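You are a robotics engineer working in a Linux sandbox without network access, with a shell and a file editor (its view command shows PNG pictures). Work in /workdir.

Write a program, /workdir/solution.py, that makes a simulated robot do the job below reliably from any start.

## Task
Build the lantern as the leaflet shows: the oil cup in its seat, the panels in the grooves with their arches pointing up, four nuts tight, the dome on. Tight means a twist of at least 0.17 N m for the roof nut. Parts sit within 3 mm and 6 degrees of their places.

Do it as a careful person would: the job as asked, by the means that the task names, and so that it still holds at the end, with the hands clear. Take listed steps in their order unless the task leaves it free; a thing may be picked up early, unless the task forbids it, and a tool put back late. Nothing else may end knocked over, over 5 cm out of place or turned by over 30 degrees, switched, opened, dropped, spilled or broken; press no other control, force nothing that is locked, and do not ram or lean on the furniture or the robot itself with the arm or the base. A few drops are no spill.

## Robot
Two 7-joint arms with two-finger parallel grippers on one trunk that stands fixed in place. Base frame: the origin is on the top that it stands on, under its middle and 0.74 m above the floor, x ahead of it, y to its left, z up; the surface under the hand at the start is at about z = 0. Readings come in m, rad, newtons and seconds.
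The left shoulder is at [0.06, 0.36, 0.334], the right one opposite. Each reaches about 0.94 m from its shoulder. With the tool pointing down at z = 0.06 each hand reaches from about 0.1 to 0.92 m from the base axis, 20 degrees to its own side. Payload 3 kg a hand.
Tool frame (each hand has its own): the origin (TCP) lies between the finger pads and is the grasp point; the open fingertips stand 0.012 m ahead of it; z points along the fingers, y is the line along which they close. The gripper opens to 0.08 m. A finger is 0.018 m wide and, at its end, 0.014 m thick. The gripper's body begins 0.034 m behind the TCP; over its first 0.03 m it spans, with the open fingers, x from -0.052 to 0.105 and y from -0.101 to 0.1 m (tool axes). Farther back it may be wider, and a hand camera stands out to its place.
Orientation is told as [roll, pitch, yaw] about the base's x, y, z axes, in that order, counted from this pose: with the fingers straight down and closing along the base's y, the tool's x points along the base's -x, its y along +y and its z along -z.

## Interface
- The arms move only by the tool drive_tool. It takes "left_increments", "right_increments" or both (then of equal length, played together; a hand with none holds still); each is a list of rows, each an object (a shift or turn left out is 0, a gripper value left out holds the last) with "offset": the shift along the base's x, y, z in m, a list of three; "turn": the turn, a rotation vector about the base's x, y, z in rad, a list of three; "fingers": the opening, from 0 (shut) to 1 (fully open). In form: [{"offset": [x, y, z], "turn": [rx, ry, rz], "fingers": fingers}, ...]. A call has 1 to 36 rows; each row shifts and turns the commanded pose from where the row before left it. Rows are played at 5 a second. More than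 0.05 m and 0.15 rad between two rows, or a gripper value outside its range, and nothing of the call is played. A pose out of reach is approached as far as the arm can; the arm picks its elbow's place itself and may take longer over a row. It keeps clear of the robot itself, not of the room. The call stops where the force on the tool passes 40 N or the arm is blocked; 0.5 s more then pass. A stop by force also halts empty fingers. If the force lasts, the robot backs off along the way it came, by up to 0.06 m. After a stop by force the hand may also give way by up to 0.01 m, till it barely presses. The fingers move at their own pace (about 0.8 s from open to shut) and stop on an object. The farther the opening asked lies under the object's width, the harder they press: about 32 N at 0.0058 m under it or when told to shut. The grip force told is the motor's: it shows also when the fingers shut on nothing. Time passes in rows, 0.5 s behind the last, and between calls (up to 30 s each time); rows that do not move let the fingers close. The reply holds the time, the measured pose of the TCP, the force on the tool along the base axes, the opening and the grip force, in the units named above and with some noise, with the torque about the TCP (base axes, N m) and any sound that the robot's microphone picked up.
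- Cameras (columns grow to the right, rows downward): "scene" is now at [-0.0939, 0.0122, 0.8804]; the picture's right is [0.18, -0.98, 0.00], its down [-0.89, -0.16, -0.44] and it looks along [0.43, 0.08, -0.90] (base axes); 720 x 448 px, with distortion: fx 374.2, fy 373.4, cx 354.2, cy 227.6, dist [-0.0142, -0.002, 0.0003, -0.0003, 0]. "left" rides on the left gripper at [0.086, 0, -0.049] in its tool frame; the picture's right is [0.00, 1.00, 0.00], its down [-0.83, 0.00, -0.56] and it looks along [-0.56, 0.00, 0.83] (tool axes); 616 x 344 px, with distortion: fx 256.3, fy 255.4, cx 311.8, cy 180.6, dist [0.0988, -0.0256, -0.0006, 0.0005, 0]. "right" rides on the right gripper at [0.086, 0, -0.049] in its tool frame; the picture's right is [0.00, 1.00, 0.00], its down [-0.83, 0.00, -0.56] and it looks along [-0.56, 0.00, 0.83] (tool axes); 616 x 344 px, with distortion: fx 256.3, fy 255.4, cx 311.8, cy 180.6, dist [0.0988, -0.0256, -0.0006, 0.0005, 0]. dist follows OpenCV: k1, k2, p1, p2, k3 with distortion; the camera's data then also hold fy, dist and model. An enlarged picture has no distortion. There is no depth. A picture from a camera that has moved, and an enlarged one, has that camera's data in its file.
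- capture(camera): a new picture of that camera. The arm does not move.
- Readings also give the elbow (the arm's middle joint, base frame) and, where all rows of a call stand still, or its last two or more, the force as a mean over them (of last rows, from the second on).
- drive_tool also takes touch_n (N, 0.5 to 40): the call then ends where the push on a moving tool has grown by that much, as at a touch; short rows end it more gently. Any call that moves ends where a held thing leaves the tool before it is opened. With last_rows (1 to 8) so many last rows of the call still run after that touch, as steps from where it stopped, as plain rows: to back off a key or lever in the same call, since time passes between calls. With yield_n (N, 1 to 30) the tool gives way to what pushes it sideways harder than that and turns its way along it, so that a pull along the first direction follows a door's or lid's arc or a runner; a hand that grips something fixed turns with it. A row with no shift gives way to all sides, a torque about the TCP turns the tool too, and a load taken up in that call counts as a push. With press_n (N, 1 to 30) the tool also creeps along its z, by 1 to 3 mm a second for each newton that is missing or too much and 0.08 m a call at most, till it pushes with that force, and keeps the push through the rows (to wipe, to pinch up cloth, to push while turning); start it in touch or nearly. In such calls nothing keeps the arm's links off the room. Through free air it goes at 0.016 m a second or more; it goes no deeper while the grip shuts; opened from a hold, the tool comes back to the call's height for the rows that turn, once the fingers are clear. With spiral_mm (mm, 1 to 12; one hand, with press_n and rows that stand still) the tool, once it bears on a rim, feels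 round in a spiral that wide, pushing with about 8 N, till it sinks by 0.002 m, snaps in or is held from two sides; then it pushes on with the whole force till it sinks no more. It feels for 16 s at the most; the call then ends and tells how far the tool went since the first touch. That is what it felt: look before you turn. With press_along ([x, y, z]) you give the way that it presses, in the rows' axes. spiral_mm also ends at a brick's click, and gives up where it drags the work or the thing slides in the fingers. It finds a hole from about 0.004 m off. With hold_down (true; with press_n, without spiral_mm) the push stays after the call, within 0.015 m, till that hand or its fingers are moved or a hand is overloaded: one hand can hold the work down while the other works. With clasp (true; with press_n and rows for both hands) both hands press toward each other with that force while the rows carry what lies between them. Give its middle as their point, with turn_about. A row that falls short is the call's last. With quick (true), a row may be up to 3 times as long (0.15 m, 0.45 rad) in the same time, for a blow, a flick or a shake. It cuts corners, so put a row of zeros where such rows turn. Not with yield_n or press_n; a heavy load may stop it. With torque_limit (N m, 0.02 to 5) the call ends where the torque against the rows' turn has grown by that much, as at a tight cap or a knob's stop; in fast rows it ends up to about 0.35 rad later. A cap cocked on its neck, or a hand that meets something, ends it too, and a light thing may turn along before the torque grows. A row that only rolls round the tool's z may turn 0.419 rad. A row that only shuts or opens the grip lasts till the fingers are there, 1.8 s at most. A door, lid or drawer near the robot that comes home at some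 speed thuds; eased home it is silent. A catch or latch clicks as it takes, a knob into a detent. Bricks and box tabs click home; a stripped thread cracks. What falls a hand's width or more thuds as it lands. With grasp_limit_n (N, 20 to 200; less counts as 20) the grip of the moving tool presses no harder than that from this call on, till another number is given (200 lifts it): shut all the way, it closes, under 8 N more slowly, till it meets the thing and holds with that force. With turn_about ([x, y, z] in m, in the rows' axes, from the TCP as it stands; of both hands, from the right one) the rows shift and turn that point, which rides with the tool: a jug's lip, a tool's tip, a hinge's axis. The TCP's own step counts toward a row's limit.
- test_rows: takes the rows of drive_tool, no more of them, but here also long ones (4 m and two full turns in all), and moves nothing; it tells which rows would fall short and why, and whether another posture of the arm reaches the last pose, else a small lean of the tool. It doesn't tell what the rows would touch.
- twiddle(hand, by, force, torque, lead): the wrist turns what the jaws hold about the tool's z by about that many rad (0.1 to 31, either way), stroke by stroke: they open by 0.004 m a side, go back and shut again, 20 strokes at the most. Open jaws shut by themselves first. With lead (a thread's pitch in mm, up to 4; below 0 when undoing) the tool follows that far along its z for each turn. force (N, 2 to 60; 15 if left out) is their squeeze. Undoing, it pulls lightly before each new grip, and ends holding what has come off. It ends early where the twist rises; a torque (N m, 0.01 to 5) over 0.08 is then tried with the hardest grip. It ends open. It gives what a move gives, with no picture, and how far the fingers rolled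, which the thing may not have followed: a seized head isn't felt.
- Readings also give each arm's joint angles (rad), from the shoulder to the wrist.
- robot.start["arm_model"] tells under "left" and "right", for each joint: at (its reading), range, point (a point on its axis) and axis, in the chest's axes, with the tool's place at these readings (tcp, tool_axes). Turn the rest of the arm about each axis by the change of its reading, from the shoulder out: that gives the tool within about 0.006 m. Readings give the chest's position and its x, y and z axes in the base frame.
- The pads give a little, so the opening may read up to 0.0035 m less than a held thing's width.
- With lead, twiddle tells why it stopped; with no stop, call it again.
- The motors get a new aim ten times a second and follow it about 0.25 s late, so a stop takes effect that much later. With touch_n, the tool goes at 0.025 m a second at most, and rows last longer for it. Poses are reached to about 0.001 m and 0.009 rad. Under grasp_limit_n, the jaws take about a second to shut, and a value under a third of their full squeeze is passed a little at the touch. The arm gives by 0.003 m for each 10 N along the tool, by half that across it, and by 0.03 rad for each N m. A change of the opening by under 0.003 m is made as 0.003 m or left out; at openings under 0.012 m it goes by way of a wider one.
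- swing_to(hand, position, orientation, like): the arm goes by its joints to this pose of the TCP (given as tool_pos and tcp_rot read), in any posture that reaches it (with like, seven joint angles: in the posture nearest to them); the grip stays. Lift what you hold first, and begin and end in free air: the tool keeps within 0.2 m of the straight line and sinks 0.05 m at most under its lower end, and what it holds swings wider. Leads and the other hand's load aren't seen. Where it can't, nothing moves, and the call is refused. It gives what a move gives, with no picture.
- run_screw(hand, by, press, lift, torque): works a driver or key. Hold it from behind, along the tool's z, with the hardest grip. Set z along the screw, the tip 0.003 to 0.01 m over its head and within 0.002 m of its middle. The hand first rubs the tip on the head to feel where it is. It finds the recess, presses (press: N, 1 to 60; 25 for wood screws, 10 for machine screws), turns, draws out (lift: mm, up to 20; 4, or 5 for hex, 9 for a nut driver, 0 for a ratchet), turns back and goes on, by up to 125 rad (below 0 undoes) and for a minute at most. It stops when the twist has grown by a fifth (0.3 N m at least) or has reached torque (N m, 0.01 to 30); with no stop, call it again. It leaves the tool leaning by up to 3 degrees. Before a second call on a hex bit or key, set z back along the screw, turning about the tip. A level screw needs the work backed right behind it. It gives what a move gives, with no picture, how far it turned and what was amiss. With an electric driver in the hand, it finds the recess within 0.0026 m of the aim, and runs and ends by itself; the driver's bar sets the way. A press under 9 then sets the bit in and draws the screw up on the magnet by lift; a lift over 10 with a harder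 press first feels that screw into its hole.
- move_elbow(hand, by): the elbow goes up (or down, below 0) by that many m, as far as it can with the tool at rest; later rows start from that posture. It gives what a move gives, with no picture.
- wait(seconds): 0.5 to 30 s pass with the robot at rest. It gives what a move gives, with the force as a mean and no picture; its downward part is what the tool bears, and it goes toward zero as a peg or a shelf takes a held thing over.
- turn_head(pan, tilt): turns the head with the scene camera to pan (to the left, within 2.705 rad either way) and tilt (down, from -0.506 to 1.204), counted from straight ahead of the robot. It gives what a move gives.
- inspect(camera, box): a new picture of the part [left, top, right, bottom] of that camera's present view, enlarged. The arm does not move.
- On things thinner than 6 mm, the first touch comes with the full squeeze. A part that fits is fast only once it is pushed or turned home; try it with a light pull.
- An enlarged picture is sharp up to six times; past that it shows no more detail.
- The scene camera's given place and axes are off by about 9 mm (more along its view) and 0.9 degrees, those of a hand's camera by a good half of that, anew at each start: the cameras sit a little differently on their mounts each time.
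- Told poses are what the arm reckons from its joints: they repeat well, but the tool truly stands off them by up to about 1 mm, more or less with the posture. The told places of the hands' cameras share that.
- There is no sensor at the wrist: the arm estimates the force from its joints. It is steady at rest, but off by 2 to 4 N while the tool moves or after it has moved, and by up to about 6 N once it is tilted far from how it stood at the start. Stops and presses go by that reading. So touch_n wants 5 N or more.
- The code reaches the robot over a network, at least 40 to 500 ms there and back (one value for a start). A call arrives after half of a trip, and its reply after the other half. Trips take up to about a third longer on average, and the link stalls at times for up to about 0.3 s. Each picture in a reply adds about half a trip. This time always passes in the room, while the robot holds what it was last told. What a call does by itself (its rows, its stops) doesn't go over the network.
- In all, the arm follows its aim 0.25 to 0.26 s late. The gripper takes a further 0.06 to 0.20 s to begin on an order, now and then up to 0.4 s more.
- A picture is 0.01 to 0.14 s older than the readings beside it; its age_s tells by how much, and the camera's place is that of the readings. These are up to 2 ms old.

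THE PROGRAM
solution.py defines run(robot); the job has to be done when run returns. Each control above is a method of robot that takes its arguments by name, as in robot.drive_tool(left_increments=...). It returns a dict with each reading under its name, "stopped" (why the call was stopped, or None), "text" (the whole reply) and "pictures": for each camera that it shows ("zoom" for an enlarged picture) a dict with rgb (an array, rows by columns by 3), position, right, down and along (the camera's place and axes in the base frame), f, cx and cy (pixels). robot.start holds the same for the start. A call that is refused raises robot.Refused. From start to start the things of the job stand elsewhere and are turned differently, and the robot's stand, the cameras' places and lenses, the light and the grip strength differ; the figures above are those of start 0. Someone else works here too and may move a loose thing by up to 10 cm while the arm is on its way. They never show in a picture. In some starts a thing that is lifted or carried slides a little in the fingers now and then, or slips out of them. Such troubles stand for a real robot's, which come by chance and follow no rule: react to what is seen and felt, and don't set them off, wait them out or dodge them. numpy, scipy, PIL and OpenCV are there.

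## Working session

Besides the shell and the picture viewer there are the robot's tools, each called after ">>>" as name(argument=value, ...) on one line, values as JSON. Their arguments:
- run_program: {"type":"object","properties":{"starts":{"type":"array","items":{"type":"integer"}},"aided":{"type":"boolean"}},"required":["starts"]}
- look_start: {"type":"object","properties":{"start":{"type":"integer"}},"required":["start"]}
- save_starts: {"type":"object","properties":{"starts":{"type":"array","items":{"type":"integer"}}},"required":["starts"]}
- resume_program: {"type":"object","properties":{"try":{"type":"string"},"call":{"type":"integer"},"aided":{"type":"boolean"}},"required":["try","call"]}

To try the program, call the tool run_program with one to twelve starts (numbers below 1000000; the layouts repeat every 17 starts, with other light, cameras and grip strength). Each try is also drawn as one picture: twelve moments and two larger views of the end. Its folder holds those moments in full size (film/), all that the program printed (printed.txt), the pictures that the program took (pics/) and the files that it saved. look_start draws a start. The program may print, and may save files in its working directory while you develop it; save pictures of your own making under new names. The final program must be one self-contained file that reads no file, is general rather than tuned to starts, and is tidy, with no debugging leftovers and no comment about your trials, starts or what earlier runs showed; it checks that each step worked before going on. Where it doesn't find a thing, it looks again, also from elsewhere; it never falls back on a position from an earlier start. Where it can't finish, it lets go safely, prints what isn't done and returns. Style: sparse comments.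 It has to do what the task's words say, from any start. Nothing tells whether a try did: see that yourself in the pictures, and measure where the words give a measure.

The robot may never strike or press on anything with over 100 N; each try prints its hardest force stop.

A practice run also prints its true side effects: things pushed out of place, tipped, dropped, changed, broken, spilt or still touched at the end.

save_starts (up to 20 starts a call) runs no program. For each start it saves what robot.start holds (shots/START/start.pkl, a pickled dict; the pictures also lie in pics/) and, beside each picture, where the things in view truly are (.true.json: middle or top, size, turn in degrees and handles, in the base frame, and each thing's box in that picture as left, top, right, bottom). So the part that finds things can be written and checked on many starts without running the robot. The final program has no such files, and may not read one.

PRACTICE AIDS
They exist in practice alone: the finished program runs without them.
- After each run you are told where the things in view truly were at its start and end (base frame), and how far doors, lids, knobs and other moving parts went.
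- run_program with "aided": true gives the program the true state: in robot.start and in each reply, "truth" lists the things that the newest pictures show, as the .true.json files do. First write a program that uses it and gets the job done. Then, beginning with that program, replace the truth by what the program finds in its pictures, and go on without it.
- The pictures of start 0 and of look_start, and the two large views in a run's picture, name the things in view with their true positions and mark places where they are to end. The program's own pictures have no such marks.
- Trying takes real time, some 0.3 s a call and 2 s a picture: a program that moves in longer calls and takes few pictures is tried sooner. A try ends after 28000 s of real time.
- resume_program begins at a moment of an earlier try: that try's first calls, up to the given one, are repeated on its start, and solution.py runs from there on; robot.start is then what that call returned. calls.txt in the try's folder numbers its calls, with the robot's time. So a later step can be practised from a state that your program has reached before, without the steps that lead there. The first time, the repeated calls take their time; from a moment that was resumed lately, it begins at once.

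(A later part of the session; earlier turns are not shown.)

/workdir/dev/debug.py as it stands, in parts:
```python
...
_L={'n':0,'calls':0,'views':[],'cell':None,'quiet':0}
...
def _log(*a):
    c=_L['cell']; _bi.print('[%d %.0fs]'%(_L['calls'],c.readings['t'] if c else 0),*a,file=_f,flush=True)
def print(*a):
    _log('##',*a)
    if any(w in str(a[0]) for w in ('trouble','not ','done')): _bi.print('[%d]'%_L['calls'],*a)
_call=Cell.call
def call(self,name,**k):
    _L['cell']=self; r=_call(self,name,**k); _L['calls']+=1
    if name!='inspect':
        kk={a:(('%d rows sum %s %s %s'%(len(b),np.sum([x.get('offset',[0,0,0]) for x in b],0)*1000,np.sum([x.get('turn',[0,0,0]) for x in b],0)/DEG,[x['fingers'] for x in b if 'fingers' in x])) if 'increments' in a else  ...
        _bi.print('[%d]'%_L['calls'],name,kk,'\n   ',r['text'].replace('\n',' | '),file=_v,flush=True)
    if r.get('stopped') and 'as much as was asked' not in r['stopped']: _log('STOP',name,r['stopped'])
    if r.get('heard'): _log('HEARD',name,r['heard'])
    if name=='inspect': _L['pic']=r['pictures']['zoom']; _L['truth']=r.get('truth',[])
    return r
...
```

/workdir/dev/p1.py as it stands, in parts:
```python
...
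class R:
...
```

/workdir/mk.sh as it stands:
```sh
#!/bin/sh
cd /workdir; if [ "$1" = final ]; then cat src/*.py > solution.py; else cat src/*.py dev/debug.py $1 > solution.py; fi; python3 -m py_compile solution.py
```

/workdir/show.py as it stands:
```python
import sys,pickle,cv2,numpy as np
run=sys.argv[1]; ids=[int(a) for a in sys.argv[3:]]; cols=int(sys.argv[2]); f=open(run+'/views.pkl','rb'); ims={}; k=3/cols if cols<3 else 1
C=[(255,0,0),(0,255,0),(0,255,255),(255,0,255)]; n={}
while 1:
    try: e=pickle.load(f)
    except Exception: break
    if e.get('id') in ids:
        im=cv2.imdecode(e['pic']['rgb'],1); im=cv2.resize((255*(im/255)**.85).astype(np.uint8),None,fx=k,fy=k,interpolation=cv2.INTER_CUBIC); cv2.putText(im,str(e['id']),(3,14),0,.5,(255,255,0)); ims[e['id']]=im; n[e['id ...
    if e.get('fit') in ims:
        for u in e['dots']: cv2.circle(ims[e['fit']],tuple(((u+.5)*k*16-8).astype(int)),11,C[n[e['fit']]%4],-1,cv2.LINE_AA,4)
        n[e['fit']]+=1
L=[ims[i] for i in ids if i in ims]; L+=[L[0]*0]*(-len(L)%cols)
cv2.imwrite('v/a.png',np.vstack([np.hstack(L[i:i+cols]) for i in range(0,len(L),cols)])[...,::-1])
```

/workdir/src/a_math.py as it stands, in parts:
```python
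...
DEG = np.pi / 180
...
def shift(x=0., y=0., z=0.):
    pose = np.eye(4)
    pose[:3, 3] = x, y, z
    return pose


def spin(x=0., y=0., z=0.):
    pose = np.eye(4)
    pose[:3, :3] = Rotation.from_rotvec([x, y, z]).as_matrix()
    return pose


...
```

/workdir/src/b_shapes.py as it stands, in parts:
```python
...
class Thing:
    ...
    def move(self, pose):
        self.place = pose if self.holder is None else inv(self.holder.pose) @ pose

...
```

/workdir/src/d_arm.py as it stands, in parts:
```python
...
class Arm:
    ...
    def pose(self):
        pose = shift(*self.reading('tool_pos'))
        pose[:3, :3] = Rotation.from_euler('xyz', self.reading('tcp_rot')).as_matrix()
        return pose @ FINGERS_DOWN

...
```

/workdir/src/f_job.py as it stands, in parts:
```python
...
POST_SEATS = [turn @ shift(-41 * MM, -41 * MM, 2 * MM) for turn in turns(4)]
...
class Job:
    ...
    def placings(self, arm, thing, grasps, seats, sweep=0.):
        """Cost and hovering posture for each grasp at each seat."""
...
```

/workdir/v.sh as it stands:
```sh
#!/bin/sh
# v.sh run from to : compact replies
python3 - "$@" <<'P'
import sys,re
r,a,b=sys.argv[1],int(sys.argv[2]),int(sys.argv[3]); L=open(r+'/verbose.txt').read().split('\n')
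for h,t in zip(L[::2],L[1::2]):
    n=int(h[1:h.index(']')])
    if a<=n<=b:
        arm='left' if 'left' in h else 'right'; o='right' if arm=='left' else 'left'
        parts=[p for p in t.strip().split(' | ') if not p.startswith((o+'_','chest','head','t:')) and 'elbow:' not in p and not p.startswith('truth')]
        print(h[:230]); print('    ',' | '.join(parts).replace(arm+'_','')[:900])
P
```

```bash
cd /workdir; ./v.sh runs/016_start5 100 112 | cut -c1-330; tail -12 runs/016_start5/calls.txt
```

```text
[100] drive_tool {'right_increments': '2 rows sum [ 0.  0. 70.] [0. 0. 0.] []'} 
     tool_pos: [0.3371, -0.0639, 0.1921] | tcp_rot: [0.003, -0.004, 3.112] | contact_force: [-0.1, -1.1, -1.1] | wrist_torque: [0.07, -0.27, -0.05] | opening: 0.0279 | grasp_force: 0.0 | joint angles: [0.773, -0.182, 0.047, 2.688, 0.016, 0.641, -2.306] | right joints allow a turn about the tool's z of: [4.538, -1.396]
[102] swing_to {'hand': 'right', 'position': [0.282, 0.06, 0.177], 'orientation': [0.127, -0.035, -2.589], 'like': [0.527, 0.09, 0.577, 2.401, -0.199, 0.772, -2.442]} 
     tool_pos: [0.2822, 0.0601, 0.1764] | tcp_rot: [0.127, -0.035, -2.589] | contact_force: [-1.2, -0.7, -0.3] | wrist_torque: [-0.02, -0.23, 0.01] | opening: 0.0279 | grasp_force: 0.0 | joint angles: [0.527, 0.093, 0.576, 2.4, -0.202, 0.773, -2.44]
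[103] swing_to {'hand': 'right', 'position': [0.19, 0.189, 0.231], 'orientation': [-0.0, 0.0, -2.08], 'like': [0.28, 0.361, 1.106, 2.114, -0.414, 0.903, -2.578]} 
     tool_pos: [0.1897, 0.1894, 0.2317] | tcp_rot: [0.002, 0.0, -2.077] | contact_force: [0.4, -1.5, 0.4] | wrist_torque: [0.0, -0.2, -0.13] | opening: 0.0279 | grasp_force: 0.1 | joint angles: [0.278, 0.365, 1.112, 2.11, -0.419, 0.908, -2.576]
[105] drive_tool {'right_increments': '3 rows sum [  0.17  -0.41 -88.46] [ 0.06  0.1  -0.16] [0.35]'} 
     tool_pos: [0.1896, 0.1885, 0.1424] | tcp_rot: [0.0, -0.003, -2.079] | contact_force: [1.7, -1.9, 0.0] | wrist_torque: [0.05, 0.13, 0.14] | opening: 0.0279 | grasp_force: 0.1 | joint angles: [0.433, 0.534, 0.92, 2.136, -0.623, 0.766, -2.447] | right joints allow a turn about the tool's z of: [4.887, -1.396]
[107] drive_tool {'right_increments': '1 rows sum [ 0.89  0.51 -7.22] [-0.14  0.28 -0.15] []'} 
     tool_pos: [0.1905, 0.1887, 0.1356] | tcp_rot: [-0.009, -0.005, -2.087] | contact_force: [0.2, -0.9, -0.6] | wrist_torque: [0.05, 0.06, 0.11] | opening: 0.0279 | grasp_force: 0.1 | joint angles: [0.438, 0.55, 0.908, 2.136, -0.632, 0.752, -2.438] | right joints allow a turn about the tool's z of: [5.236, -1.396]
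[108] drive_tool {'right_increments': '8 rows sum [ -0.01   0.31 -38.42] [-0.29 -0.22  0.32] []', 'touch_n': 7} 
     tool_pos: [0.1908, 0.1892, 0.0967] | tcp_rot: [-0.002, -0.005, -2.082] | contact_force: [0.1, -0.5, -1.0] | wrist_torque: [0.18, -0.11, 0.12] | opening: 0.0279 | grasp_force: 0.1 | joint angles: [0.508, 0.627, 0.822, 2.119, -0.719, 0.705, -2.388] | right joints allow a turn about the tool's z of: [5.236, -1.396]
[109] drive_tool {'right_increments': '1 rows sum [0 0 0] [0. 0. 0.] [0.0]'} 
     tool_pos: [0.1909, 0.1892, 0.0969] | tcp_rot: [-0.002, -0.005, -2.082] | contact_force: [0.2, -0.4, -0.8] | mean force: [0.18, -0.39, -0.88] | wrist_torque: [0.18, -0.12, 0.11] | opening: 0.0139 | grasp_force: 41.4 | joint angles: [0.508, 0.625, 0.822, 2.119, -0.719, 0.705, -2.388] | right joints allow a turn about the tool
[110] drive_tool {'right_increments': '5 rows sum [ 0.  0. 20.] [0. 0. 0.] []'} 
     tool_pos: [0.1908, 0.1887, 0.1164] | tcp_rot: [-0.002, -0.005, -2.082] | contact_force: [1.5, -0.6, -2.0] | wrist_torque: [0.04, 0.13, 0.0] | opening: 0.0139 | grasp_force: 40.8 | joint angles: [0.473, 0.586, 0.864, 2.129, -0.677, 0.731, -2.412] | right joints allow a turn about the tool's z of: [5.236, -1.396]
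[111] drive_tool {'right_increments': '4 rows sum [  0.   0. 115.] [0. 0. 0.] []'} 
     tool_pos: [0.1905, 0.1885, 0.2311] | tcp_rot: [0.0, -0.007, -2.082] | contact_force: [-0.5, -1.5, -0.9] | wrist_torque: [-0.05, -0.18, -0.02] | opening: 0.0139 | grasp_force: 40.5 | joint angles: [0.272, 0.375, 1.117, 2.107, -0.424, 0.916, -2.571] | right joints allow a turn about the tool's z of: [2.793, -1.396]
101 115.8 s inspect
102 118.7 s swing_to
103 120.3 s swing_to
104 120.4 s inspect
105 121.9 s drive_tool
106 122.0 s inspect
107 123.0 s drive_tool
108 125.2 s drive_tool
109 126.2 s drive_tool
110 127.9 s drive_tool
111 129.3 s drive_tool
112 129.4 s inspect
```

```bash
cd /workdir; python3 - <<'E'
p='dev/debug.py'; s=open(p).read()
s=s.replace("""    _L['cell']=self; r=_call(self,name,**k); _L['calls']+=1
""","""    _L['cell']=self
    try: r=_call(self,name,**k)
    except Trouble:
        _log('REFUSED',name,{a:np.round(b,3).tolist() if a in('position','orientation','like') else b for a,b in k.items()},[a.joints for a in self.arms]); raise
    _L['calls']+=1
""")
open(p,'w').write(s)
E
cat > dev/x2.py <<'E'

def run(robot):
    _L['out']=open('views.pkl','wb')
    job=Job(robot) if 'arm_model' in robot.start else None
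    _bi.print(list(robot.start.keys()))
E
cat > dev/p2.py <<'E'
exec(open('/workdir/dev/p1.py').read().split("if __name__")[0])
r=R(); r.start=pickle.load(open('shots/5/start.pkl','rb'))
job=Job(r); c=job.cell; arm=c.arms[1]
c.fixtures=[(shift(0.745 + 0.995), (1, 3, 0, -1, 3)), (shift(y=0.62 + 1), (3, 1, 0, -1, 3)),(shift(-0.02), (0.07, 0.05, 0.05, 0, 0.9)), (shift(0.02), (0.07, 0.04, 0.02, 0, 0.2))]
job.base.move(shift(.376,-.107)@spin(z=178*DEG)); c.things=[job.base]
c.readings['right_joint angles']=[0.272, 0.375, 1.117, 2.107, -0.424, 0.916, -2.571]
f=open('runs/016_start5/views.pkl','rb')
while 1:
    try: e=pickle.load(f)
    except Exception: break
    if e.get('id')==112: break
post=[p for k,p,h in e['state'] if h=='right'][0]
cs,ps=job.placings(arm,job.posts[0],[inv(post)@e['tool']],[(job.base.pose@s,0) for s in POST_SEATS]); print(cs,ps)
for k,p,h in e['state']:
    if h=='base': print(k,p[:3,3])
E
python3 dev/p2.py
```

```text
[[0.09  inf 1.37 0.41]] [[[ 0.54 -0.1   0.15  2.48  0.02  0.76 -2.44]
  [ 2.81  0.59 -2.    2.62  0.69  0.92  1.91]
  [ 0.67 -0.46 -0.01  2.84 -0.    0.77  0.7 ]
  [ 0.53 -0.24  0.    2.64  0.    0.75 -1.  ]]]
cup [ 0.38 -0.11  0.01]
post [ 0.42 -0.07  0.  ]
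post [ 0.34 -0.06  0.  ]
```

```bash
cd /workdir; ./mk.sh
```

```text
(no output)
```

>>> run_program(starts=[5], aided=true)

```text
start 5: the program ran to its end; ended at 1105 s after 477 calls; force stops 0; side effects: none; picture: runs/017_start5/film.png
truly, at the start (base frame, m): lantern base middle [0.376, -0.107, 0.009], turned 178.0 degrees; oil cup middle [0.197, -0.096, 0.013], turned -85.0 degrees; lantern roof middle [0.548, -0.047, 0.009], turned -95.0 degrees; grooved post middle [0.242, 0.28, 0.064], turned -119.0 degrees; pierced panel middle [0.471, 0.125, 0.052], turned -74.0 degrees; grooved post middle [0.216, 0.234, 0.064], turned -119.0 degrees; pierced panel middle [0.509, 0.136, 0.052], turned -74.0 degrees; grooved post middle [0.191, 0.189, 0.064], turned -119.0 degrees; pierced panel middle [0.547, 0.147, 0.052], turned -74.0 degrees; grooved post middle [0.166, 0.143, 0.064], turned -119.0 degrees; pierced panel middle [0.586, 0.159, 0.052], turned -74.0 degrees; lantern dome middle [0.305, -0.319, 0.039], turned 112.0 degrees; roof nut middle [0.254, -0.408, 0.012], turned -40.0 degrees; roof nut middle [0.456, -0.311, 0.012], turned 172.0 degrees; roof nut middle [0.248, -0.173, 0.012], turned -165.0 degrees; roof nut middle [0.3, -0.204, 0.012], turned 79.0 degrees
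truly, at the end (base frame, m): lantern base middle [0.373, -0.108, 0.009], turned 177.0 degrees; lantern roof middle [0.372, -0.108, 0.114], turned -2.0 degrees; grooved post middle [0.415, -0.069, 0.06], turned 178.0 degrees; pierced panel middle [0.331, -0.106, 0.059], turned -92.0 degrees; grooved post middle [0.334, -0.065, 0.06], turned -96.0 degrees; pierced panel middle [0.371, -0.149, 0.059], turned -2.0 degrees; grooved post middle [0.412, -0.151, 0.06], turned 84.0 degrees; pierced panel middle [0.414, -0.11, 0.059], turned -92.0 degrees; grooved post middle [0.33, -0.147, 0.06], turned -3.0 degrees; pierced panel middle [0.375, -0.067, 0.059], turned -2.0 degrees; lantern dome middle [0.305, -0.319, 0.039], turned 112.0 degrees; roof nut middle [0.412, -0.15, 0.125], turned -9.0 degrees; roof nut middle [0.334, -0.065, 0.126], turned -61.0 degrees; roof nut middle [0.409, -0.229, 0.011], turned -107.0 degrees; roof nut middle [0.3, -0.204, 0.012], turned 79.0 degrees; panel rack middle [0.528, 0.142, 0.011], turned -73.0 degrees
[402] the nut is not seen in its place
[477] trouble: no hand can get at the nut
[477] trouble: no hand can get at the nut
[477] trouble: no hand can get at the nut
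[477] trouble: no hand can get at the nut
[477] trouble: no hand can get at the nut
[477] trouble: no hand can get at the nut
[477] trouble: no hand can get at the nut
[477] trouble: no hand can get at the nut
[477] not finished: it failed too often
```

```bash
cd /workdir; sed -n '/fetch panel/,$p' runs/017_start5/log.txt | cut -c1-190 | grep -v "fit v[0-9]* \(base\|post\) " | grep -v "contact_force\|^[a-z]" | head -120
```

```text
[141 171s] fetch panel left  
[144 177s]   fit v144 panel rack 0.68 mv [-2.2  0.9 -0.6] [0. 0. 0.] 
[146 179s]   fit v146 panel 0.61 mv [0.6 0.8 0. ] [ 0.1 -0.3  0.2] err [ 0.4  0.2 -1.1] 0.5 tilt 0.4/2
[152 187s]   fit v152 panel* 0.71 mv [-1.1 -0.8  0.8] [-0.4  0.3  0.1] err [-1.   0.7  0.5] 0.5 tilt 0.4/1
[153 191s] insert left panel 
[156 192s]   fit v156 panel* 0.76 mv [-0.1  0.7 -0.6] [ 0.2  0.1 -0.4] err [-0.8 -0.9  0.1] -0.0 tilt 0.3/1
[162 202s] ## panel left 0.6 [-0.1 -0.6  0.6] [0.7 1.2 1.1]
[162 202s] release left panel base 
[166 206s]   fit v166 panel 0.86 mv [0.  0.2 0. ] [ 0.3 -0.  -0.1] err [-0.6 -0.1 -1.4] 0.1 tilt 0.3/0
[166 206s] choose ('panel', np.float64(0.46), 'left', array([ 0.37,  0.1 ,  0.04,  2.25, -0.01,  0.79, -0.87]), 'tilt 0') cpu 0.9
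[166 206s] fetch panel left  
[168 210s]   fit v168 panel rack 0.65 mv [ 2.   0.2 -1. ] [0.  0.  0.1] 
[170 212s]   fit v170 panel 0.59 mv [0.2 0.5 0. ] [-0.1  0.1  0.2] err [ 0.9  0.1 -1.5] 0.6 tilt 0.1/3
[176 219s]   fit v176 panel* 0.70 mv [-1.4 -0.6  0.3] [-0.3  0.4  0. ] err [-1.7  0.1 -0.6] -0.4 tilt 0.9/0
[177 221s] insert left panel 
[180 222s]   fit v180 panel* 0.74 mv [-0.1 -0.   0.4] [-0.  -0.1 -0.2] err [-1.1  0.4 -1. ] 0.1 tilt 0.3/1
[186 232s] ## panel left 1.0 [0.4 0.4 1. ] [0.4 0.7 0. ]
[186 232s] release left panel base 
[190 235s]   fit v190 panel 0.71 mv [ 0.5 -0.   0. ] [ 0.   0.2 -0.2] err [-1.7 -0.4 -1.5] -0.0 tilt 0.2/0
[190 235s] choose ('panel', np.float64(0.46), 'left', array([ 0.43,  0.02,  0.03,  2.35, -0.  ,  0.77, -0.82]), 'tilt 0') cpu 0.8
[190 235s] fetch panel left  
[192 239s]   fit v192 panel rack 0.67 mv [-2.3 -0.4 -0.7] [0.  0.  0.2] 
[194 241s]   fit v194 panel 0.71 mv [0.  0.2 0. ] [-0.8  2.7 -0.1] err [-1.9 -0.4 -1.3] -0.5 tilt 2.8/3
[200 248s]   fit v200 panel* 0.75 mv [-1.2 -0.7  0.1] [-0.3  0.3  0. ] err [-1.2 -0.7 -0.7] -0.4 tilt 3.1/3
[201 252s] insert left panel 
[204 253s]   fit v204 panel* 0.75 mv [-0.3  1.1  0.4] [ 0.2  0.2 -0.2] err [-1.1  0.1 -0.3] 0.1 tilt 0.3/1
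[210 264s] ## panel left 0.5 [ 0.1 -0.2  0.5] [0.1 0.2 1.9]
[210 264s] release left panel base 
[214 267s]   fit v214 panel 0.88 mv [0.  0.4 0. ] [ 0.3 -0.  -0.2] err [-1.1  0.  -1.5] -0.1 tilt 0.3/0
[214 267s] choose ('panel', np.float64(0.22), 'left', array([ 0.52, -0.06,  0.  ,  2.45,  0.  ,  0.75, -0.76]), 'tilt 0') cpu 1.0
[214 267s] fetch panel left  
[216 272s]   fit v216 panel rack 0.77 mv [-0.4 -0.2 -0.7] [0. 0. 0.] 
[218 274s]   fit v218 panel 0.52 mv [ 0.2 -0.6 -0. ] [-0.7  2.6  0.5] err [-2.6 -0.9 -0.3] 0.1 tilt 2.7/4
[224 280s]   fit v224 panel* 0.72 mv [-1.2 -0.2 -1.1] [-0.   0.4  0. ] err [-0.6 -1.1 -1.9] 0.2 tilt 3.1/3
[225 282s] insert left panel 
[228 284s]   fit v228 panel* 0.77 mv [-0.1  0.2  1. ] [ 0.1 -0.1 -0.4] err [-1.6  0.1 -1. ] -0.7 tilt 0.1/0
[234 294s] ## panel left -0.3 [ 0.2 -0.5 -0.3] [-0.1 -0.7  0.3]
[234 294s] release left panel base 
[238 298s]   fit v238 panel 0.78 mv [0.1 0.  0. ] [0.  0.2 0.6] err [-2.1  0.  -1.3] -0.2 tilt 0.2/0
[238 298s] choose ('roof', np.float64(0.48), 'left', array([ 0.69,  0.48,  0.  ,  1.88, -0.  ,  0.78, -0.96]), 'tilt 0') cpu 1.1
[238 298s] fetch roof left  
[240 301s]   fit v240 roof 0.76 mv [-3.2  1.5  0.3] [0. 0. 0.] err [-1.9  0.1  0.3] -0.1 tilt 0.0/0
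[242 302s]   fit v242 roof 0.66 mv [0.6 0.2 0.1] [0.  0.  0.1] err [-1.3  0.3  0.1] -0.0 tilt 0.0/0
[248 310s]   fit v248 roof* 0.58 mv [-0.8  0.4  0.1] [ 0.2  0.3 -0. ] err [-1.3 -0.  -0.4] -0.1 tilt 0.5/0
[249 314s] insert left roof 
[252 316s]   fit v252 roof* 0.63 mv [-0.9  0.9  0.1] [ 0.3 -0.1  0. ] err [-0.8 -0.1 -0. ] 0.2 tilt 0.4/0
[256 321s] ## roof left 0.5 [ 0.4 -0.9  0.5] [ 1.5 -0.6 -0.8]
[256 321s] release left roof base 
[260 325s]   fit v260 roof 0.65 mv [ 0.  0. -0.] [-0.  -0.1  0. ] err [-0.1 -0.1  0. ] 0.2 tilt 0.1/0
[260 325s] stand_up nut
[260 325s] choose ('nut', np.float64(2.01), 'right', array([-0.54, -0.12,  0.09,  2.79,  0.21,  1.33,  0.11]), 'tilt 50') cpu 1.3
[260 325s] fetch nut right  
[263 331s]   fit v263 nut 0.60 mv [3.3 3.  0.5] [ 0.  -0.   1.1] err [-0.6  0.5  0.6] 0.0 tilt 93.0/93
[265 333s]   fit v265 nut 0.52 mv [0.  0.4 0.8] [-0.   0.   0.2] err [-0.5  1.   0.9] 0.0 tilt 93.0/93
[271 340s]   fit v271 nut* 0.49 mv [ 0.4 -0.  -0.6] [-0.6 -0.6  0.1] err [0.4 1.4 0.4] 0.0 tilt 92.2/93
[271 340s] set_down right nut 
[277 350s]   fit v277 nut* 0.61 mv [ 0.2 -0.2 -0.3] [ 1.6 -0.8 -0.1] err [-0.3 -0.4 -0.8] 0.0 tilt 9.6/9
[279 353s] release right nut
[283 356s]   fit v283 nut 0.52 mv [-0.6 -0.3 -0.9] [0. 0. 0.] err [-1.2 -0.1 -1.2] 0.0 tilt 0.0/0
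[283 356s] choose ('nut', np.float64(0.53), 'right', array([ 1.01,  0.31, -0.  ,  2.17,  0.  ,  0.66, -2.12]), 'tilt 0') cpu 1.8
[283 356s] fetch nut right  
[285 360s]   fit v285 nut 0.49 mv [0.  0.1 0.4] [0. 0. 0.] err [-1.1  0.1  0.1] 0.0 tilt 0.0/0
[287 362s]   fit v287 nut 0.46 mv [ 0.  -0.2 -1. ] [0. 0. 0.] err [-1.1 -0.1 -1.3] 0.0 tilt 0.0/0
[293 369s]   fit v293 nut* 0.49 mv [ 1.1 -0.6  0.7] [ 0.   0.2 -0. ] err [ 0.4 -0.2  0.2] 0.0 tilt 0.5/0
[294 372s] insert right nut 
[297 374s]   fit v297 nut* 0.53 mv [-0.5  0.2  0.5] [-0.1 -0.2 -0. ] err [-1.2 -0.6  0.2] 0.0 tilt 0.1/0
[301 378s] ## nut left 2.0 [0.4 0.2 9. ] [-0.4 -1.3  0.7]
[303 447s] ## t: 447.4
[304 510s] ## t: 509.5
[305 566s] STOP twiddle the twist at the wrist rose to the torque asked for
[305 566s] ## t: 566.0
[305 566s] release right nut base 
[309 570s]   fit v309 nut 0.55 mv [ 0.4  0.3 -0.8] [-0.4  0.1  0. ] err [-1.1  0.6 -1.1] 0.0 tilt 0.4/0
[309 570s] stand_up nut
[309 570s] choose ('nut', inf) cpu 0.3
[309 570s] make_room nut
[309 570s] choose ('nut', np.float64(1.07), 'left', array([ 1.15,  0.31,  0.09,  2.16, -0.04,  0.67,  1.54]), 'tilt 0') cpu 1.1
[309 570s] fetch nut left  
[313 579s]   fit v313 nut 0.62 mv [3.1 1.  0.7] [ 0.  -0.  -0.2] err [-0.4 -0.4  0.8] 0.0 tilt 93.0/93
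[315 581s]   fit v315 nut 0.47 mv [-0.4 -0.1  0.1] [ 0.   0.  -0.7] err [-0.9 -0.3  0.2] 0.0 tilt 93.0/93
[321 588s]   fit v321 nut* 0.43 mv [ 1.1  0.2 -1.1] [ 0.6 -2.2 -0. ] err [ 0.4 -0.2 -1.3] 0.0 tilt 95.5/93
[321 588s] set_down left nut 
[327 598s]   fit v327 nut* 0.54 mv [-1.7  0.1 -0.7] [ 1.5 -2.5  0. ] err [-2.6 -0.8 -1.7] 0.0 tilt 89.9/90
[329 601s] release left nut
[333 605s]   fit v333 nut 0.55 mv [1.4 0.1 0.5] [ 0.   0.  -0.1] err [-1.2  0.9  0.6] 0.0 tilt 93.0/90
[333 605s] stand_up nut
[333 605s] choose ('nut', inf) cpu 0.3
[333 605s] make_room nut
[333 605s] choose ('nut', np.float64(0.29), 'left', array([ 0.95,  0.5 , -0.3 ,  1.92, -0.17,  0.65, -1.8 ]), 'tilt 15') cpu 3.4
[333 605s] fetch nut left  
[335 610s]   fit v335 nut 0.62 mv [-0.4  0.1  0.6] [-0.  -0.  -0.4] err [-1.5  0.9  0.7] 0.0 tilt 93.0/90
[337 612s]   fit v337 nut 0.51 mv [ 0.7 -0.6  0.2] [-0.  -0.   1.5] err [-1.   0.7  0.3] 0.0 tilt 93.0/90
[343 619s]   fit v343 nut* 0.52 mv [-2.  -0.3 -1.2] [-0.2  0.4  0. ] err [-2.  -0.  -1.9] 0.0 tilt 93.6/90
[343 619s] set_down left nut 
[346 624s]   fit v346 nut* 0.50 mv [-1.4  1.2 -0.2] [0.8 1.4 0. ] err [-0.4  0.2 -1.4] 0.0 tilt 91.6/90
[348 627s] release left nut
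[352 630s]   fit v352 nut 0.56 mv [-1.7 -0.3  0.1] [-0.   0.  -0.3] err [-1.7  0.1  0.2] 0.0 tilt 93.0/93
[352 630s] stand_up nut
[352 630s] choose ('nut', np.float64(2.01), 'right', array([ 1.12,  0.46,  0.15,  2.01, -1.01,  1.2 , -0.71]), 'tilt 50') cpu 0.7
[352 630s] fetch nut right  
[356 638s]   fit v356 nut 0.64 mv [0.8 0.4 0.6] [0.  0.  0.5] err [-0.9  0.4  0.7] 0.0 tilt 93.0/93
[358 639s]   fit v358 nut 0.54 mv [ 0.1 -0.6  0.6] [-0.  -0.  -0.1] err [-0.8 -0.2  0.7] 0.0 tilt 93.0/93
[364 646s]   fit v364 nut* 0.50 mv [-0.4 -0.1  1.4] [ 0.4  0.8 -0.1] err [-1.  -0.6  2.1] 0.0 tilt 91.7/92
[364 646s] set_down right nut 
[367 653s]   fit v367 nut* 0.63 mv [-0.4 -1.4 -0.8] [ 1.7 -1.   0. ] err [-0.8 -0.5 -0.8] 0.0 tilt 10.0/9
[369 656s] release right nut
[373 660s]   fit v373 nut 0.49 mv [-0.2  0.  -0.4] [0. 0. 0.] err [-0.7 -0.5 -0.7] 0.0 tilt 0.0/0
[373 660s] choose ('nut', np.float64(0.87), 'right', array([ 1.02,  0.31, -0.01,  2.16,  0.  ,  0.67, -1.87]), 'tilt 0') cpu 1.5
[373 660s] fetch nut right  
[375 664s]   fit v375 nut 0.50 mv [0.1 0.1 0. ] [0. 0. 0.] err [-0.6 -0.4 -0.3] 0.0 tilt 0.0/0
[377 665s]   fit v377 nut 0.48 mv [-0.5 -0.2 -1. ] [0. 0. 0.] err [-1.  -0.6 -1.3] 0.0 tilt 0.0/0
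[383 673s]   fit v383 nut* 0.47 mv [ 1.1 -0.9  0.7] [ 0.2  0.4 -0. ] err [ 0.1 -0.4  0.3] 0.0 tilt 0.2/0
[384 677s] insert right nut 
[387 678s]   fit v387 nut* 0.50 mv [-0.3 -0.7 -0. ] [-0.2  0.2  0. ] err [-1.5 -0.1 -0.5] 0.0 tilt 0.3/0
[391 683s] ## nut left 0.3 [0.5 0.2 7.3] [-0.1 -0.7 -0.4]
[393 706s] STOP twiddle the grip shut on nothing
[393 706s] ## t: 706.3
[394 708s] STOP twiddle the jaws are shut, and hold nothing
[394 708s] ## t: 708.5
[395 711s] STOP twiddle the jaws are shut, and hold nothing
```

```bash
cd /workdir; ./v.sh runs/017_start5 301 305 | sed 's/joint angles[^|]*|//; s/| [a-z]* joints allow[^|]*//' | cut -c1-560;  ./v.sh runs/017_start5 390 394 | sed 's/joint angles[^|]*|//; s/| [a-z]* joints allow[^|]*//' | cut -c1-560; python3 show.py runs/017_start5 2 297 309 387 402
```

```text
[301] drive_tool {'right_increments': '5 rows sum [-0.05 -0.34 -8.  ] [-0.1  0.1  0. ] []', 'touch_n': 6} 
     tool_pos: [0.4148, -0.1472, 0.1303] | tcp_rot: [0.004, -0.005, 2.325] | contact_force: [-0.4, -1.3, 0.7] | wrist_torque: [0.08, -0.22, 0.17] | opening: 0.0241 | grasp_force: 41.6 |  right joints allow a turn about the tool's z of: [3.84, -1.745] | stopped in row 3 (right hand): the force on the tool changed by as much as was asked; the commanded pose now lies on the row's line, as far along as the tool got
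[302] drive_tool {'right_increments': '7 rows sum [0. 0. 0.] [ 0.29 -0.04 45.  ] []'} 
     tool_pos: [0.4145, -0.1476, 0.1301] | tcp_rot: [-0.002, -0.007, 3.103] | contact_force: [1.0, -1.5, -1.1] | wrist_torque: [0.04, -0.08, -0.18] | opening: 0.0241 | grasp_force: 41.0 |  right joints allow a turn about the tool's z of: [4.538, -1.047]
[303] twiddle {'hand': 'right', 'by': 31, 'lead': 1.0, 'torque': 0.22} 
     tool_pos: [0.4153, -0.1477, 0.1332] | tcp_rot: [0.007, 0.005, -1.061] | contact_force: [0.2, -2.0, 0.6] | mean force: [0.33, -2.14, 0.61] | wrist_torque: [0.17, -0.14, 0.03] | opening: 0.0584 | grasp_force: 0.1 |  fingers rolled: 13.614 | strokes: 7
[304] twiddle {'hand': 'right', 'by': 31, 'lead': 1.0, 'torque': 0.22} 
     tool_pos: [0.4158, -0.1494, 0.1309] | tcp_rot: [0.003, 0.007, -1.068] | contact_force: [0.0, -0.8, -0.1] | mean force: [-0.04, -0.73, -0.15] | wrist_torque: [0.19, -0.18, -0.02] | opening: 0.0384 | grasp_force: 0.0 |  fingers rolled: 15.708 | strokes: 6
[305] twiddle {'hand': 'right', 'by': 31, 'lead': 1.0, 'torque': 0.22} 
     tool_pos: [0.416, -0.1498, 0.128] | tcp_rot: [-0.001, -0.007, 1.946] | contact_force: [-0.3, -0.3, 0.8] | mean force: [-0.01, -0.17, 0.68] | wrist_torque: [-0.16, -0.09, 0.02] | opening: 0.038 | grasp_force: 0.1 |  fingers rolled: 9.495 | strokes: 6 | stopped: the twist at the wrist rose to the torque asked for
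[390] drive_tool {'right_increments': '1 rows sum [-0.04 -0.15 -2.96] [-0.26 -0.24 -0.3 ] []'} 
     tool_pos: [0.4138, -0.0693, 0.1361] | tcp_rot: [-0.004, 0.002, 0.757] | contact_force: [0.1, -0.1, -0.5] | wrist_torque: [0.08, -0.08, 0.21] | opening: 0.0241 | grasp_force: 40.6 |  right joints allow a turn about the tool's z of: [2.094, -3.665]
[391] drive_tool {'right_increments': '5 rows sum [-0.04 -0.35 -8.06] [0.28 0.27 0.27] []', 'touch_n': 6} 
     tool_pos: [0.4143, -0.0694, 0.1323] | tcp_rot: [0.007, -0.003, 0.764] | contact_force: [-0.1, -0.7, -0.4] | wrist_torque: [0.14, -0.06, 0.17] | opening: 0.0241 | grasp_force: 41.1 |  right joints allow a turn about the tool's z of: [2.094, -3.665] | stopped in row 5 (right hand): the force on the tool changed by as much as was asked; the commanded pose now lies on the row's line, as far along as the tool got
[392] drive_tool {'right_increments': '7 rows sum [0. 0. 0.] [ 0.12 -0.32 45.  ] []'} 
     tool_pos: [0.4139, -0.0696, 0.1323] | tcp_rot: [0.0, -0.005, 1.546] | contact_force: [-0.8, -1.3, 0.2] | wrist_torque: [0.13, -0.3, 0.17] | opening: 0.0241 | grasp_force: 40.9 |  right joints allow a turn about the tool's z of: [2.967, -2.793]
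[393] twiddle {'hand': 'right', 'by': 31, 'lead': 1.0, 'torque': 0.22} 
     tool_pos: [0.415, -0.0681, 0.1303] | tcp_rot: [0.007, 0.007, -1.454] | contact_force: [0.2, -0.6, -0.6] | mean force: [0.19, -0.59, -0.64] | wrist_torque: [0.09, 0.01, 0.26] | opening: 0.0 | grasp_force: 28.2 |  fingers rolled: 2.618 | strokes: 2 | stopped: the grip shut on nothing
[394] twiddle {'hand': 'right', 'by': 31, 'lead': 1.0, 'torque': 0.22} 
     tool_pos: [0.415, -0.0681, 0.1303] | tcp_rot: [0.007, 0.007, -1.454] | contact_force: [0.2, -0.6, -0.7] | mean force: [0.17, -0.62, -0.67] | wrist_torque: [0.09, 0.0, 0.26] | opening: 0.0 | grasp_force: 27.9 |  fingers rolled: 0.0 | strokes: 0 | stopped: the jaws are shut, and hold nothing
```

View /workdir/v/a.png

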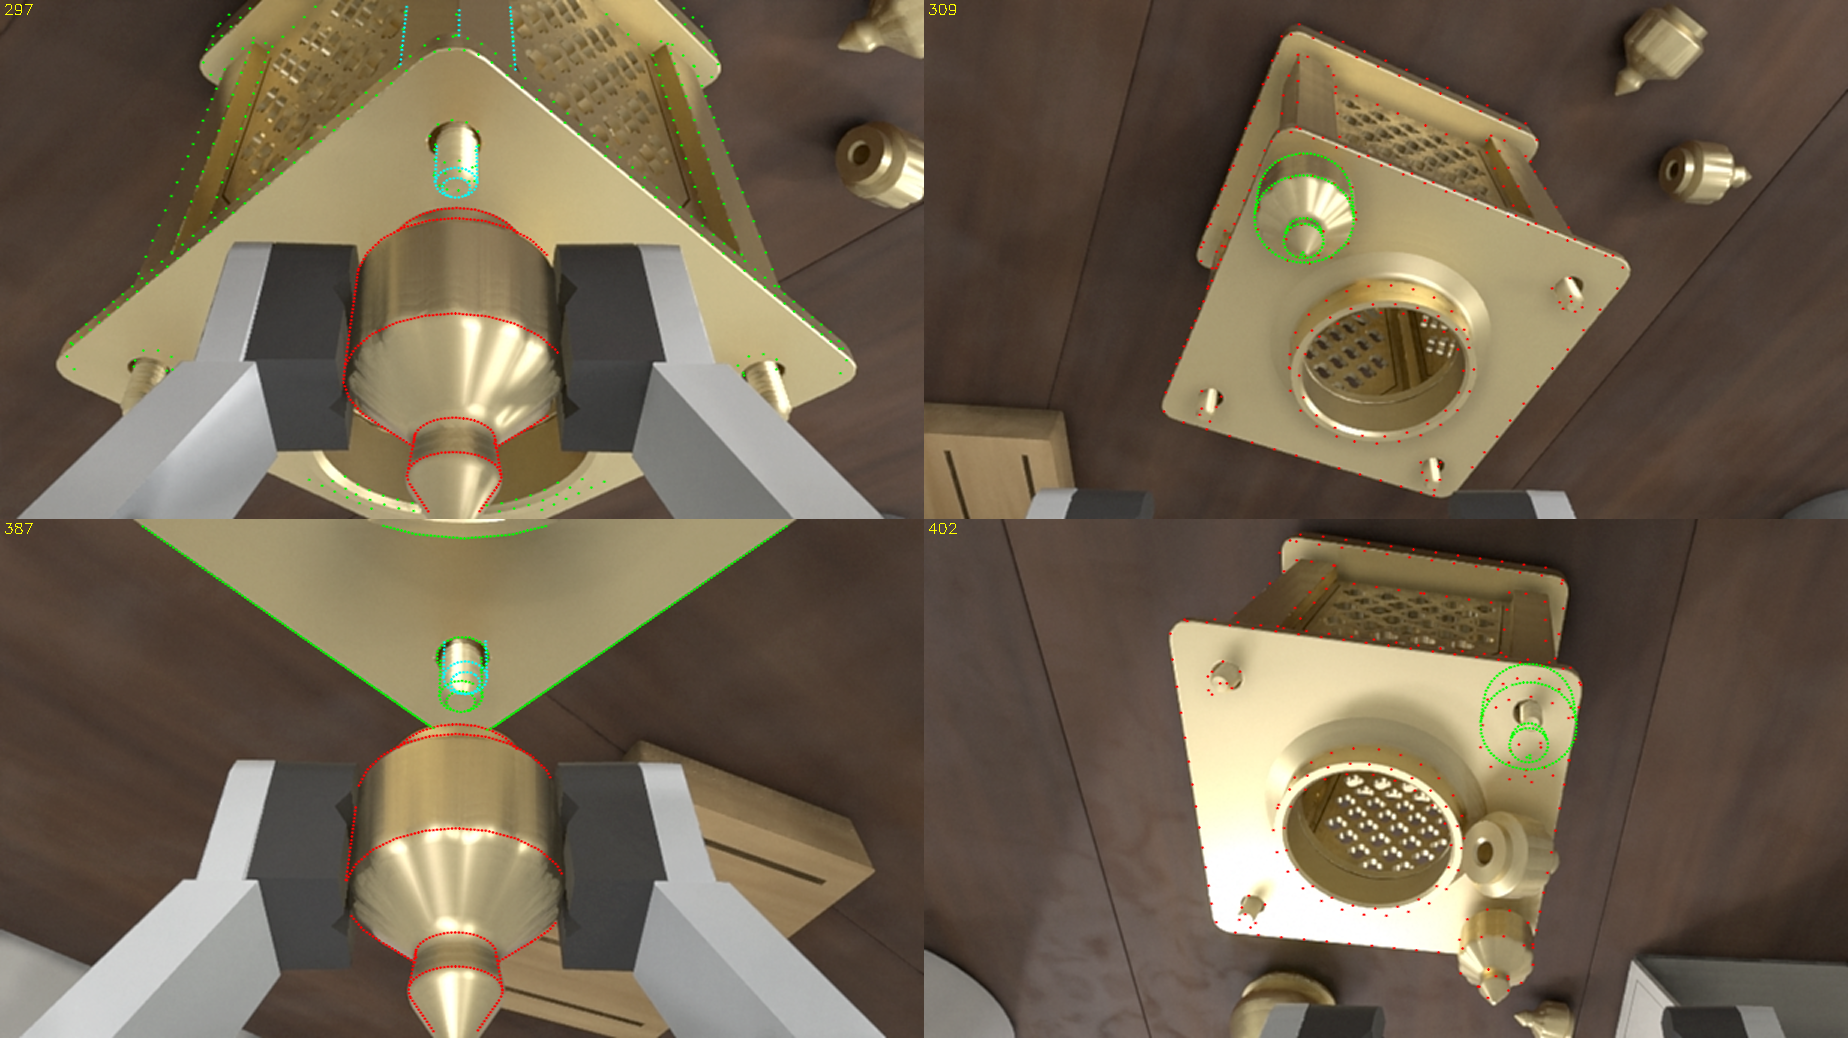

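```bash
cd /workdir; cat > solution.py <<'E'
import numpy as np
def run(robot):
    H='right'
    def show(tag,r):
        print(tag,'t %.1f'%r['t'],np.round(np.array(r[H+'_tool_pos'])*1000,1),'yaw %.2f'%r[H+'_tcp_rot'][2],'F',r[H+'_contact_force'],'Tz',r[H+'_wrist_torque'][2],'op',r[H+'_opening'],r[H+'_grasp_force'],(r['stopped'] or '')[:60],r.get('heard',''),r.get('fingers rolled',''),r.get('strokes',''))
        return r
    def truth():
        T=robot.inspect(camera=H,box=[0,0,616,344])['truth']
        print('   ',[(t['name'][-4:],t['centre'],t['yaw'],t['tilt']) for t in T if t['name'] in('lantern base','lantern roof') or (t['name']=='roof nut' and t['centre'][2]>.1)])
    def d(tag,rows,**k): return show(tag,robot.drive_tool(right_increments=rows,**k))
    def roll(a,n,dz=0): return [{'turn':[0,0,-a/n],'offset':[0,0,dz/n]}]*n
    truth()
    d('back',roll(-1.2,4),press_n=4); truth()
    d('fwd',roll(2.4,8),press_n=4); truth()
    d('up',[{'offset':[0,0,.002]}]+[{}]*3); truth()
    d('dn',[{'offset':[0,0,-.002]}]+[{}]*2)
    for k in range(18):
        d('re',[{'fingers':.031/.08}]+roll(-2.4,6)+[{'fingers':0}])
        r=d('fwd',roll(2.4,8 if k<12 else 16,-.00038),torque_limit=.1)
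        if k%4==0 or r['stopped']: truth()
        if r['stopped'] and k>8: break
    for q in(.22,.3,.45,.7):
        show('tw',robot.twiddle(hand=H,by=.8,lead=1,torque=q)); truth()
E
```

```text
(no output)
```

>>> resume_program(try="runs/017_start5", call=301, aided=true)

```text
start 5: the program ran to its end; ended at 473 s after 50 calls; force stops 0; side effects: none; picture: runs/018_start5/film.png
truly, at the start (base frame, m): lantern base middle [0.376, -0.107, 0.009], turned 178.0 degrees; oil cup middle [0.197, -0.096, 0.013], turned -85.0 degrees; lantern roof middle [0.548, -0.047, 0.009], turned -95.0 degrees; grooved post middle [0.242, 0.28, 0.064], turned -119.0 degrees; pierced panel middle [0.471, 0.125, 0.052], turned -74.0 degrees; grooved post middle [0.216, 0.234, 0.064], turned -119.0 degrees; pierced panel middle [0.509, 0.136, 0.052], turned -74.0 degrees; grooved post middle [0.191, 0.189, 0.064], turned -119.0 degrees; pierced panel middle [0.547, 0.147, 0.052], turned -74.0 degrees; grooved post middle [0.166, 0.143, 0.064], turned -119.0 degrees; pierced panel middle [0.586, 0.159, 0.052], turned -74.0 degrees; lantern dome middle [0.305, -0.319, 0.039], turned 112.0 degrees; roof nut middle [0.254, -0.408, 0.012], turned -40.0 degrees; roof nut middle [0.456, -0.311, 0.012], turned 172.0 degrees; roof nut middle [0.248, -0.173, 0.012], turned -165.0 degrees; roof nut middle [0.3, -0.204, 0.012], turned 79.0 degrees
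truly, at the end (base frame, m): lantern base middle [0.377, -0.107, 0.009], turned 179.0 degrees; oil cup middle [0.377, -0.107, 0.026], turned -147.0 degrees; lantern roof middle [0.376, -0.106, 0.114], turned -1.0 degrees; grooved post middle [0.419, -0.066, 0.06], turned 179.0 degrees; pierced panel middle [0.336, -0.105, 0.059], turned -91.0 degrees; grooved post middle [0.336, -0.065, 0.06], turned -92.0 degrees; pierced panel middle [0.375, -0.148, 0.059], turned -1.0 degrees; grooved post middle [0.417, -0.149, 0.06], turned 85.0 degrees; pierced panel middle [0.418, -0.107, 0.059], turned -91.0 degrees; grooved post middle [0.334, -0.147, 0.06], turned -1.0 degrees; pierced panel middle [0.377, -0.066, 0.059], turned -1.0 degrees; lantern dome middle [0.305, -0.319, 0.039], turned 112.0 degrees; roof nut middle [0.417, -0.149, 0.129], turned -83.0 degrees; roof nut middle [0.456, -0.311, 0.012], turned 172.0 degrees; roof nut middle [0.248, -0.173, 0.012], turned -165.0 degrees; roof nut middle [0.3, -0.204, 0.012], turned 79.0 degrees
], 179.0, 0), ('roof', [0.376, -0.106, 0.114], -1.0, 0), (' nut', [0.416, -0.149, 0.131], -176.0, 0)]
re t 418.0 [ 417.2 -147.1  126.9] yaw -1.19 F [0.5, -1.1, 0.1] Tz 0.25 op 0.0313 0.2    
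fwd t 420.2 [ 417.3 -147.8  126.5] yaw 2.69 F [0.9, -0.9, 0.3] Tz 0.03 op 0.0313 0.1    
re t 423.1 [ 417.3 -147.8  127.4] yaw -1.19 F [-0.2, -0.9, 1.1] Tz -0.06 op 0.0241 40.8    
fwd t 424.4 [ 417.4 -147.9  127.2] yaw -1.87 F [-0.2, -1.8, 0.4] Tz 0.14 op 0.0241 41.4 stopped in row 4 (right hand): the torque grew by the amount   
    [('base', [0.377, -0.107, 0.009], 179.0, 0), ('roof', [0.376, -0.106, 0.114], -1.0, 0), (' nut', [0.418, -0.148, 0.131], 145.0, 0)]
re t 426.0 [ 418.2 -147.5  127.2] yaw -1.18 F [1.5, -0.3, 0.3] Tz 0.21 op 0.0311 0.0    
fwd t 428.2 [ 418.2 -148.   127.3] yaw 2.69 F [0.4, -0.5, 0.4] Tz 0.03 op 0.0311 0.0    
re t 431.0 [ 417.8 -147.6  127.1] yaw -1.19 F [-0.1, -0.6, 0.1] Tz 0.17 op 0.0241 40.8    
fwd t 433.2 [ 418.1 -148.4  126.5] yaw 2.69 F [-2.1, 0.1, -0.4] Tz -0.01 op 0.0241 41.3    
re t 436.2 [ 418.1 -148.2  127.1] yaw -1.19 F [-0.9, -1.5, 0.8] Tz 0.08 op 0.0244 41.4    
fwd t 438.9 [ 417.8 -148.6  126.9] yaw 2.69 F [-0.8, -1.4, 0.9] Tz -0.04 op 0.0241 41.6    
re t 441.9 [ 418.  -148.4  127.5] yaw -1.19 F [-0.4, -1.4, -0.5] Tz 0.12 op 0.0241 40.8    
fwd t 447.0 [ 417.6 -148.4  127.1] yaw 2.79 F [0.3, 0.0, -0.6] Tz 0.08 op 0.0241 40.9 stopped in row 16 (right hand): the torque grew by the amoun   
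    [('base', [0.377, -0.107, 0.009], 179.0, 0), ('roof', [0.377, -0.106, 0.114], -1.0, 0), (' nut', [0.418, -0.148, 0.13], 100.0, 1)]
tw t 453.0 [ 418.  -147.8  126.8] yaw 1.99 F [0.9, -1.5, -0.4] Tz 0.25 op 0.0384 0.0   0.803 1
    [('base', [0.377, -0.107, 0.009], 179.0, 0), ('roof', [0.377, -0.107, 0.114], -1.0, 0), (' nut', [0.417, -0.149, 0.13], 54.0, 0)]
tw t 459.6 [ 417.9 -148.3  126.7] yaw 1.18 F [0.5, -1.2, 0.1] Tz -0.01 op 0.0382 0.1   0.803 1
    [('base', [0.377, -0.107, 0.009], 179.0, 0), ('roof', [0.375, -0.106, 0.114], -1.0, 0), (' nut', [0.416, -0.149, 0.13], 8.0, 0)]
tw t 466.2 [ 418.1 -148.3  126.4] yaw 0.39 F [0.5, -2.4, 0.2] Tz -0.03 op 0.0382 0.0   0.803 1
    [('base', [0.377, -0.107, 0.009], 179.0, 0), ('roof', [0.376, -0.105, 0.114], -1.0, 0), (' nut', [0.416, -0.148, 0.129], -37.0, 0)]
tw t 472.8 [ 418.4 -148.1  126.3] yaw -0.41 F [0.0, -1.1, -0.3] Tz 0.0 op 0.0384 0.2   0.803 1
    [('base', [0.377, -0.107, 0.009], 179.0, 0), ('roof', [0.376, -0.106, 0.114], -1.0, 0), (' nut', [0.417, -0.149, 0.129], -83.0, 0)]
```

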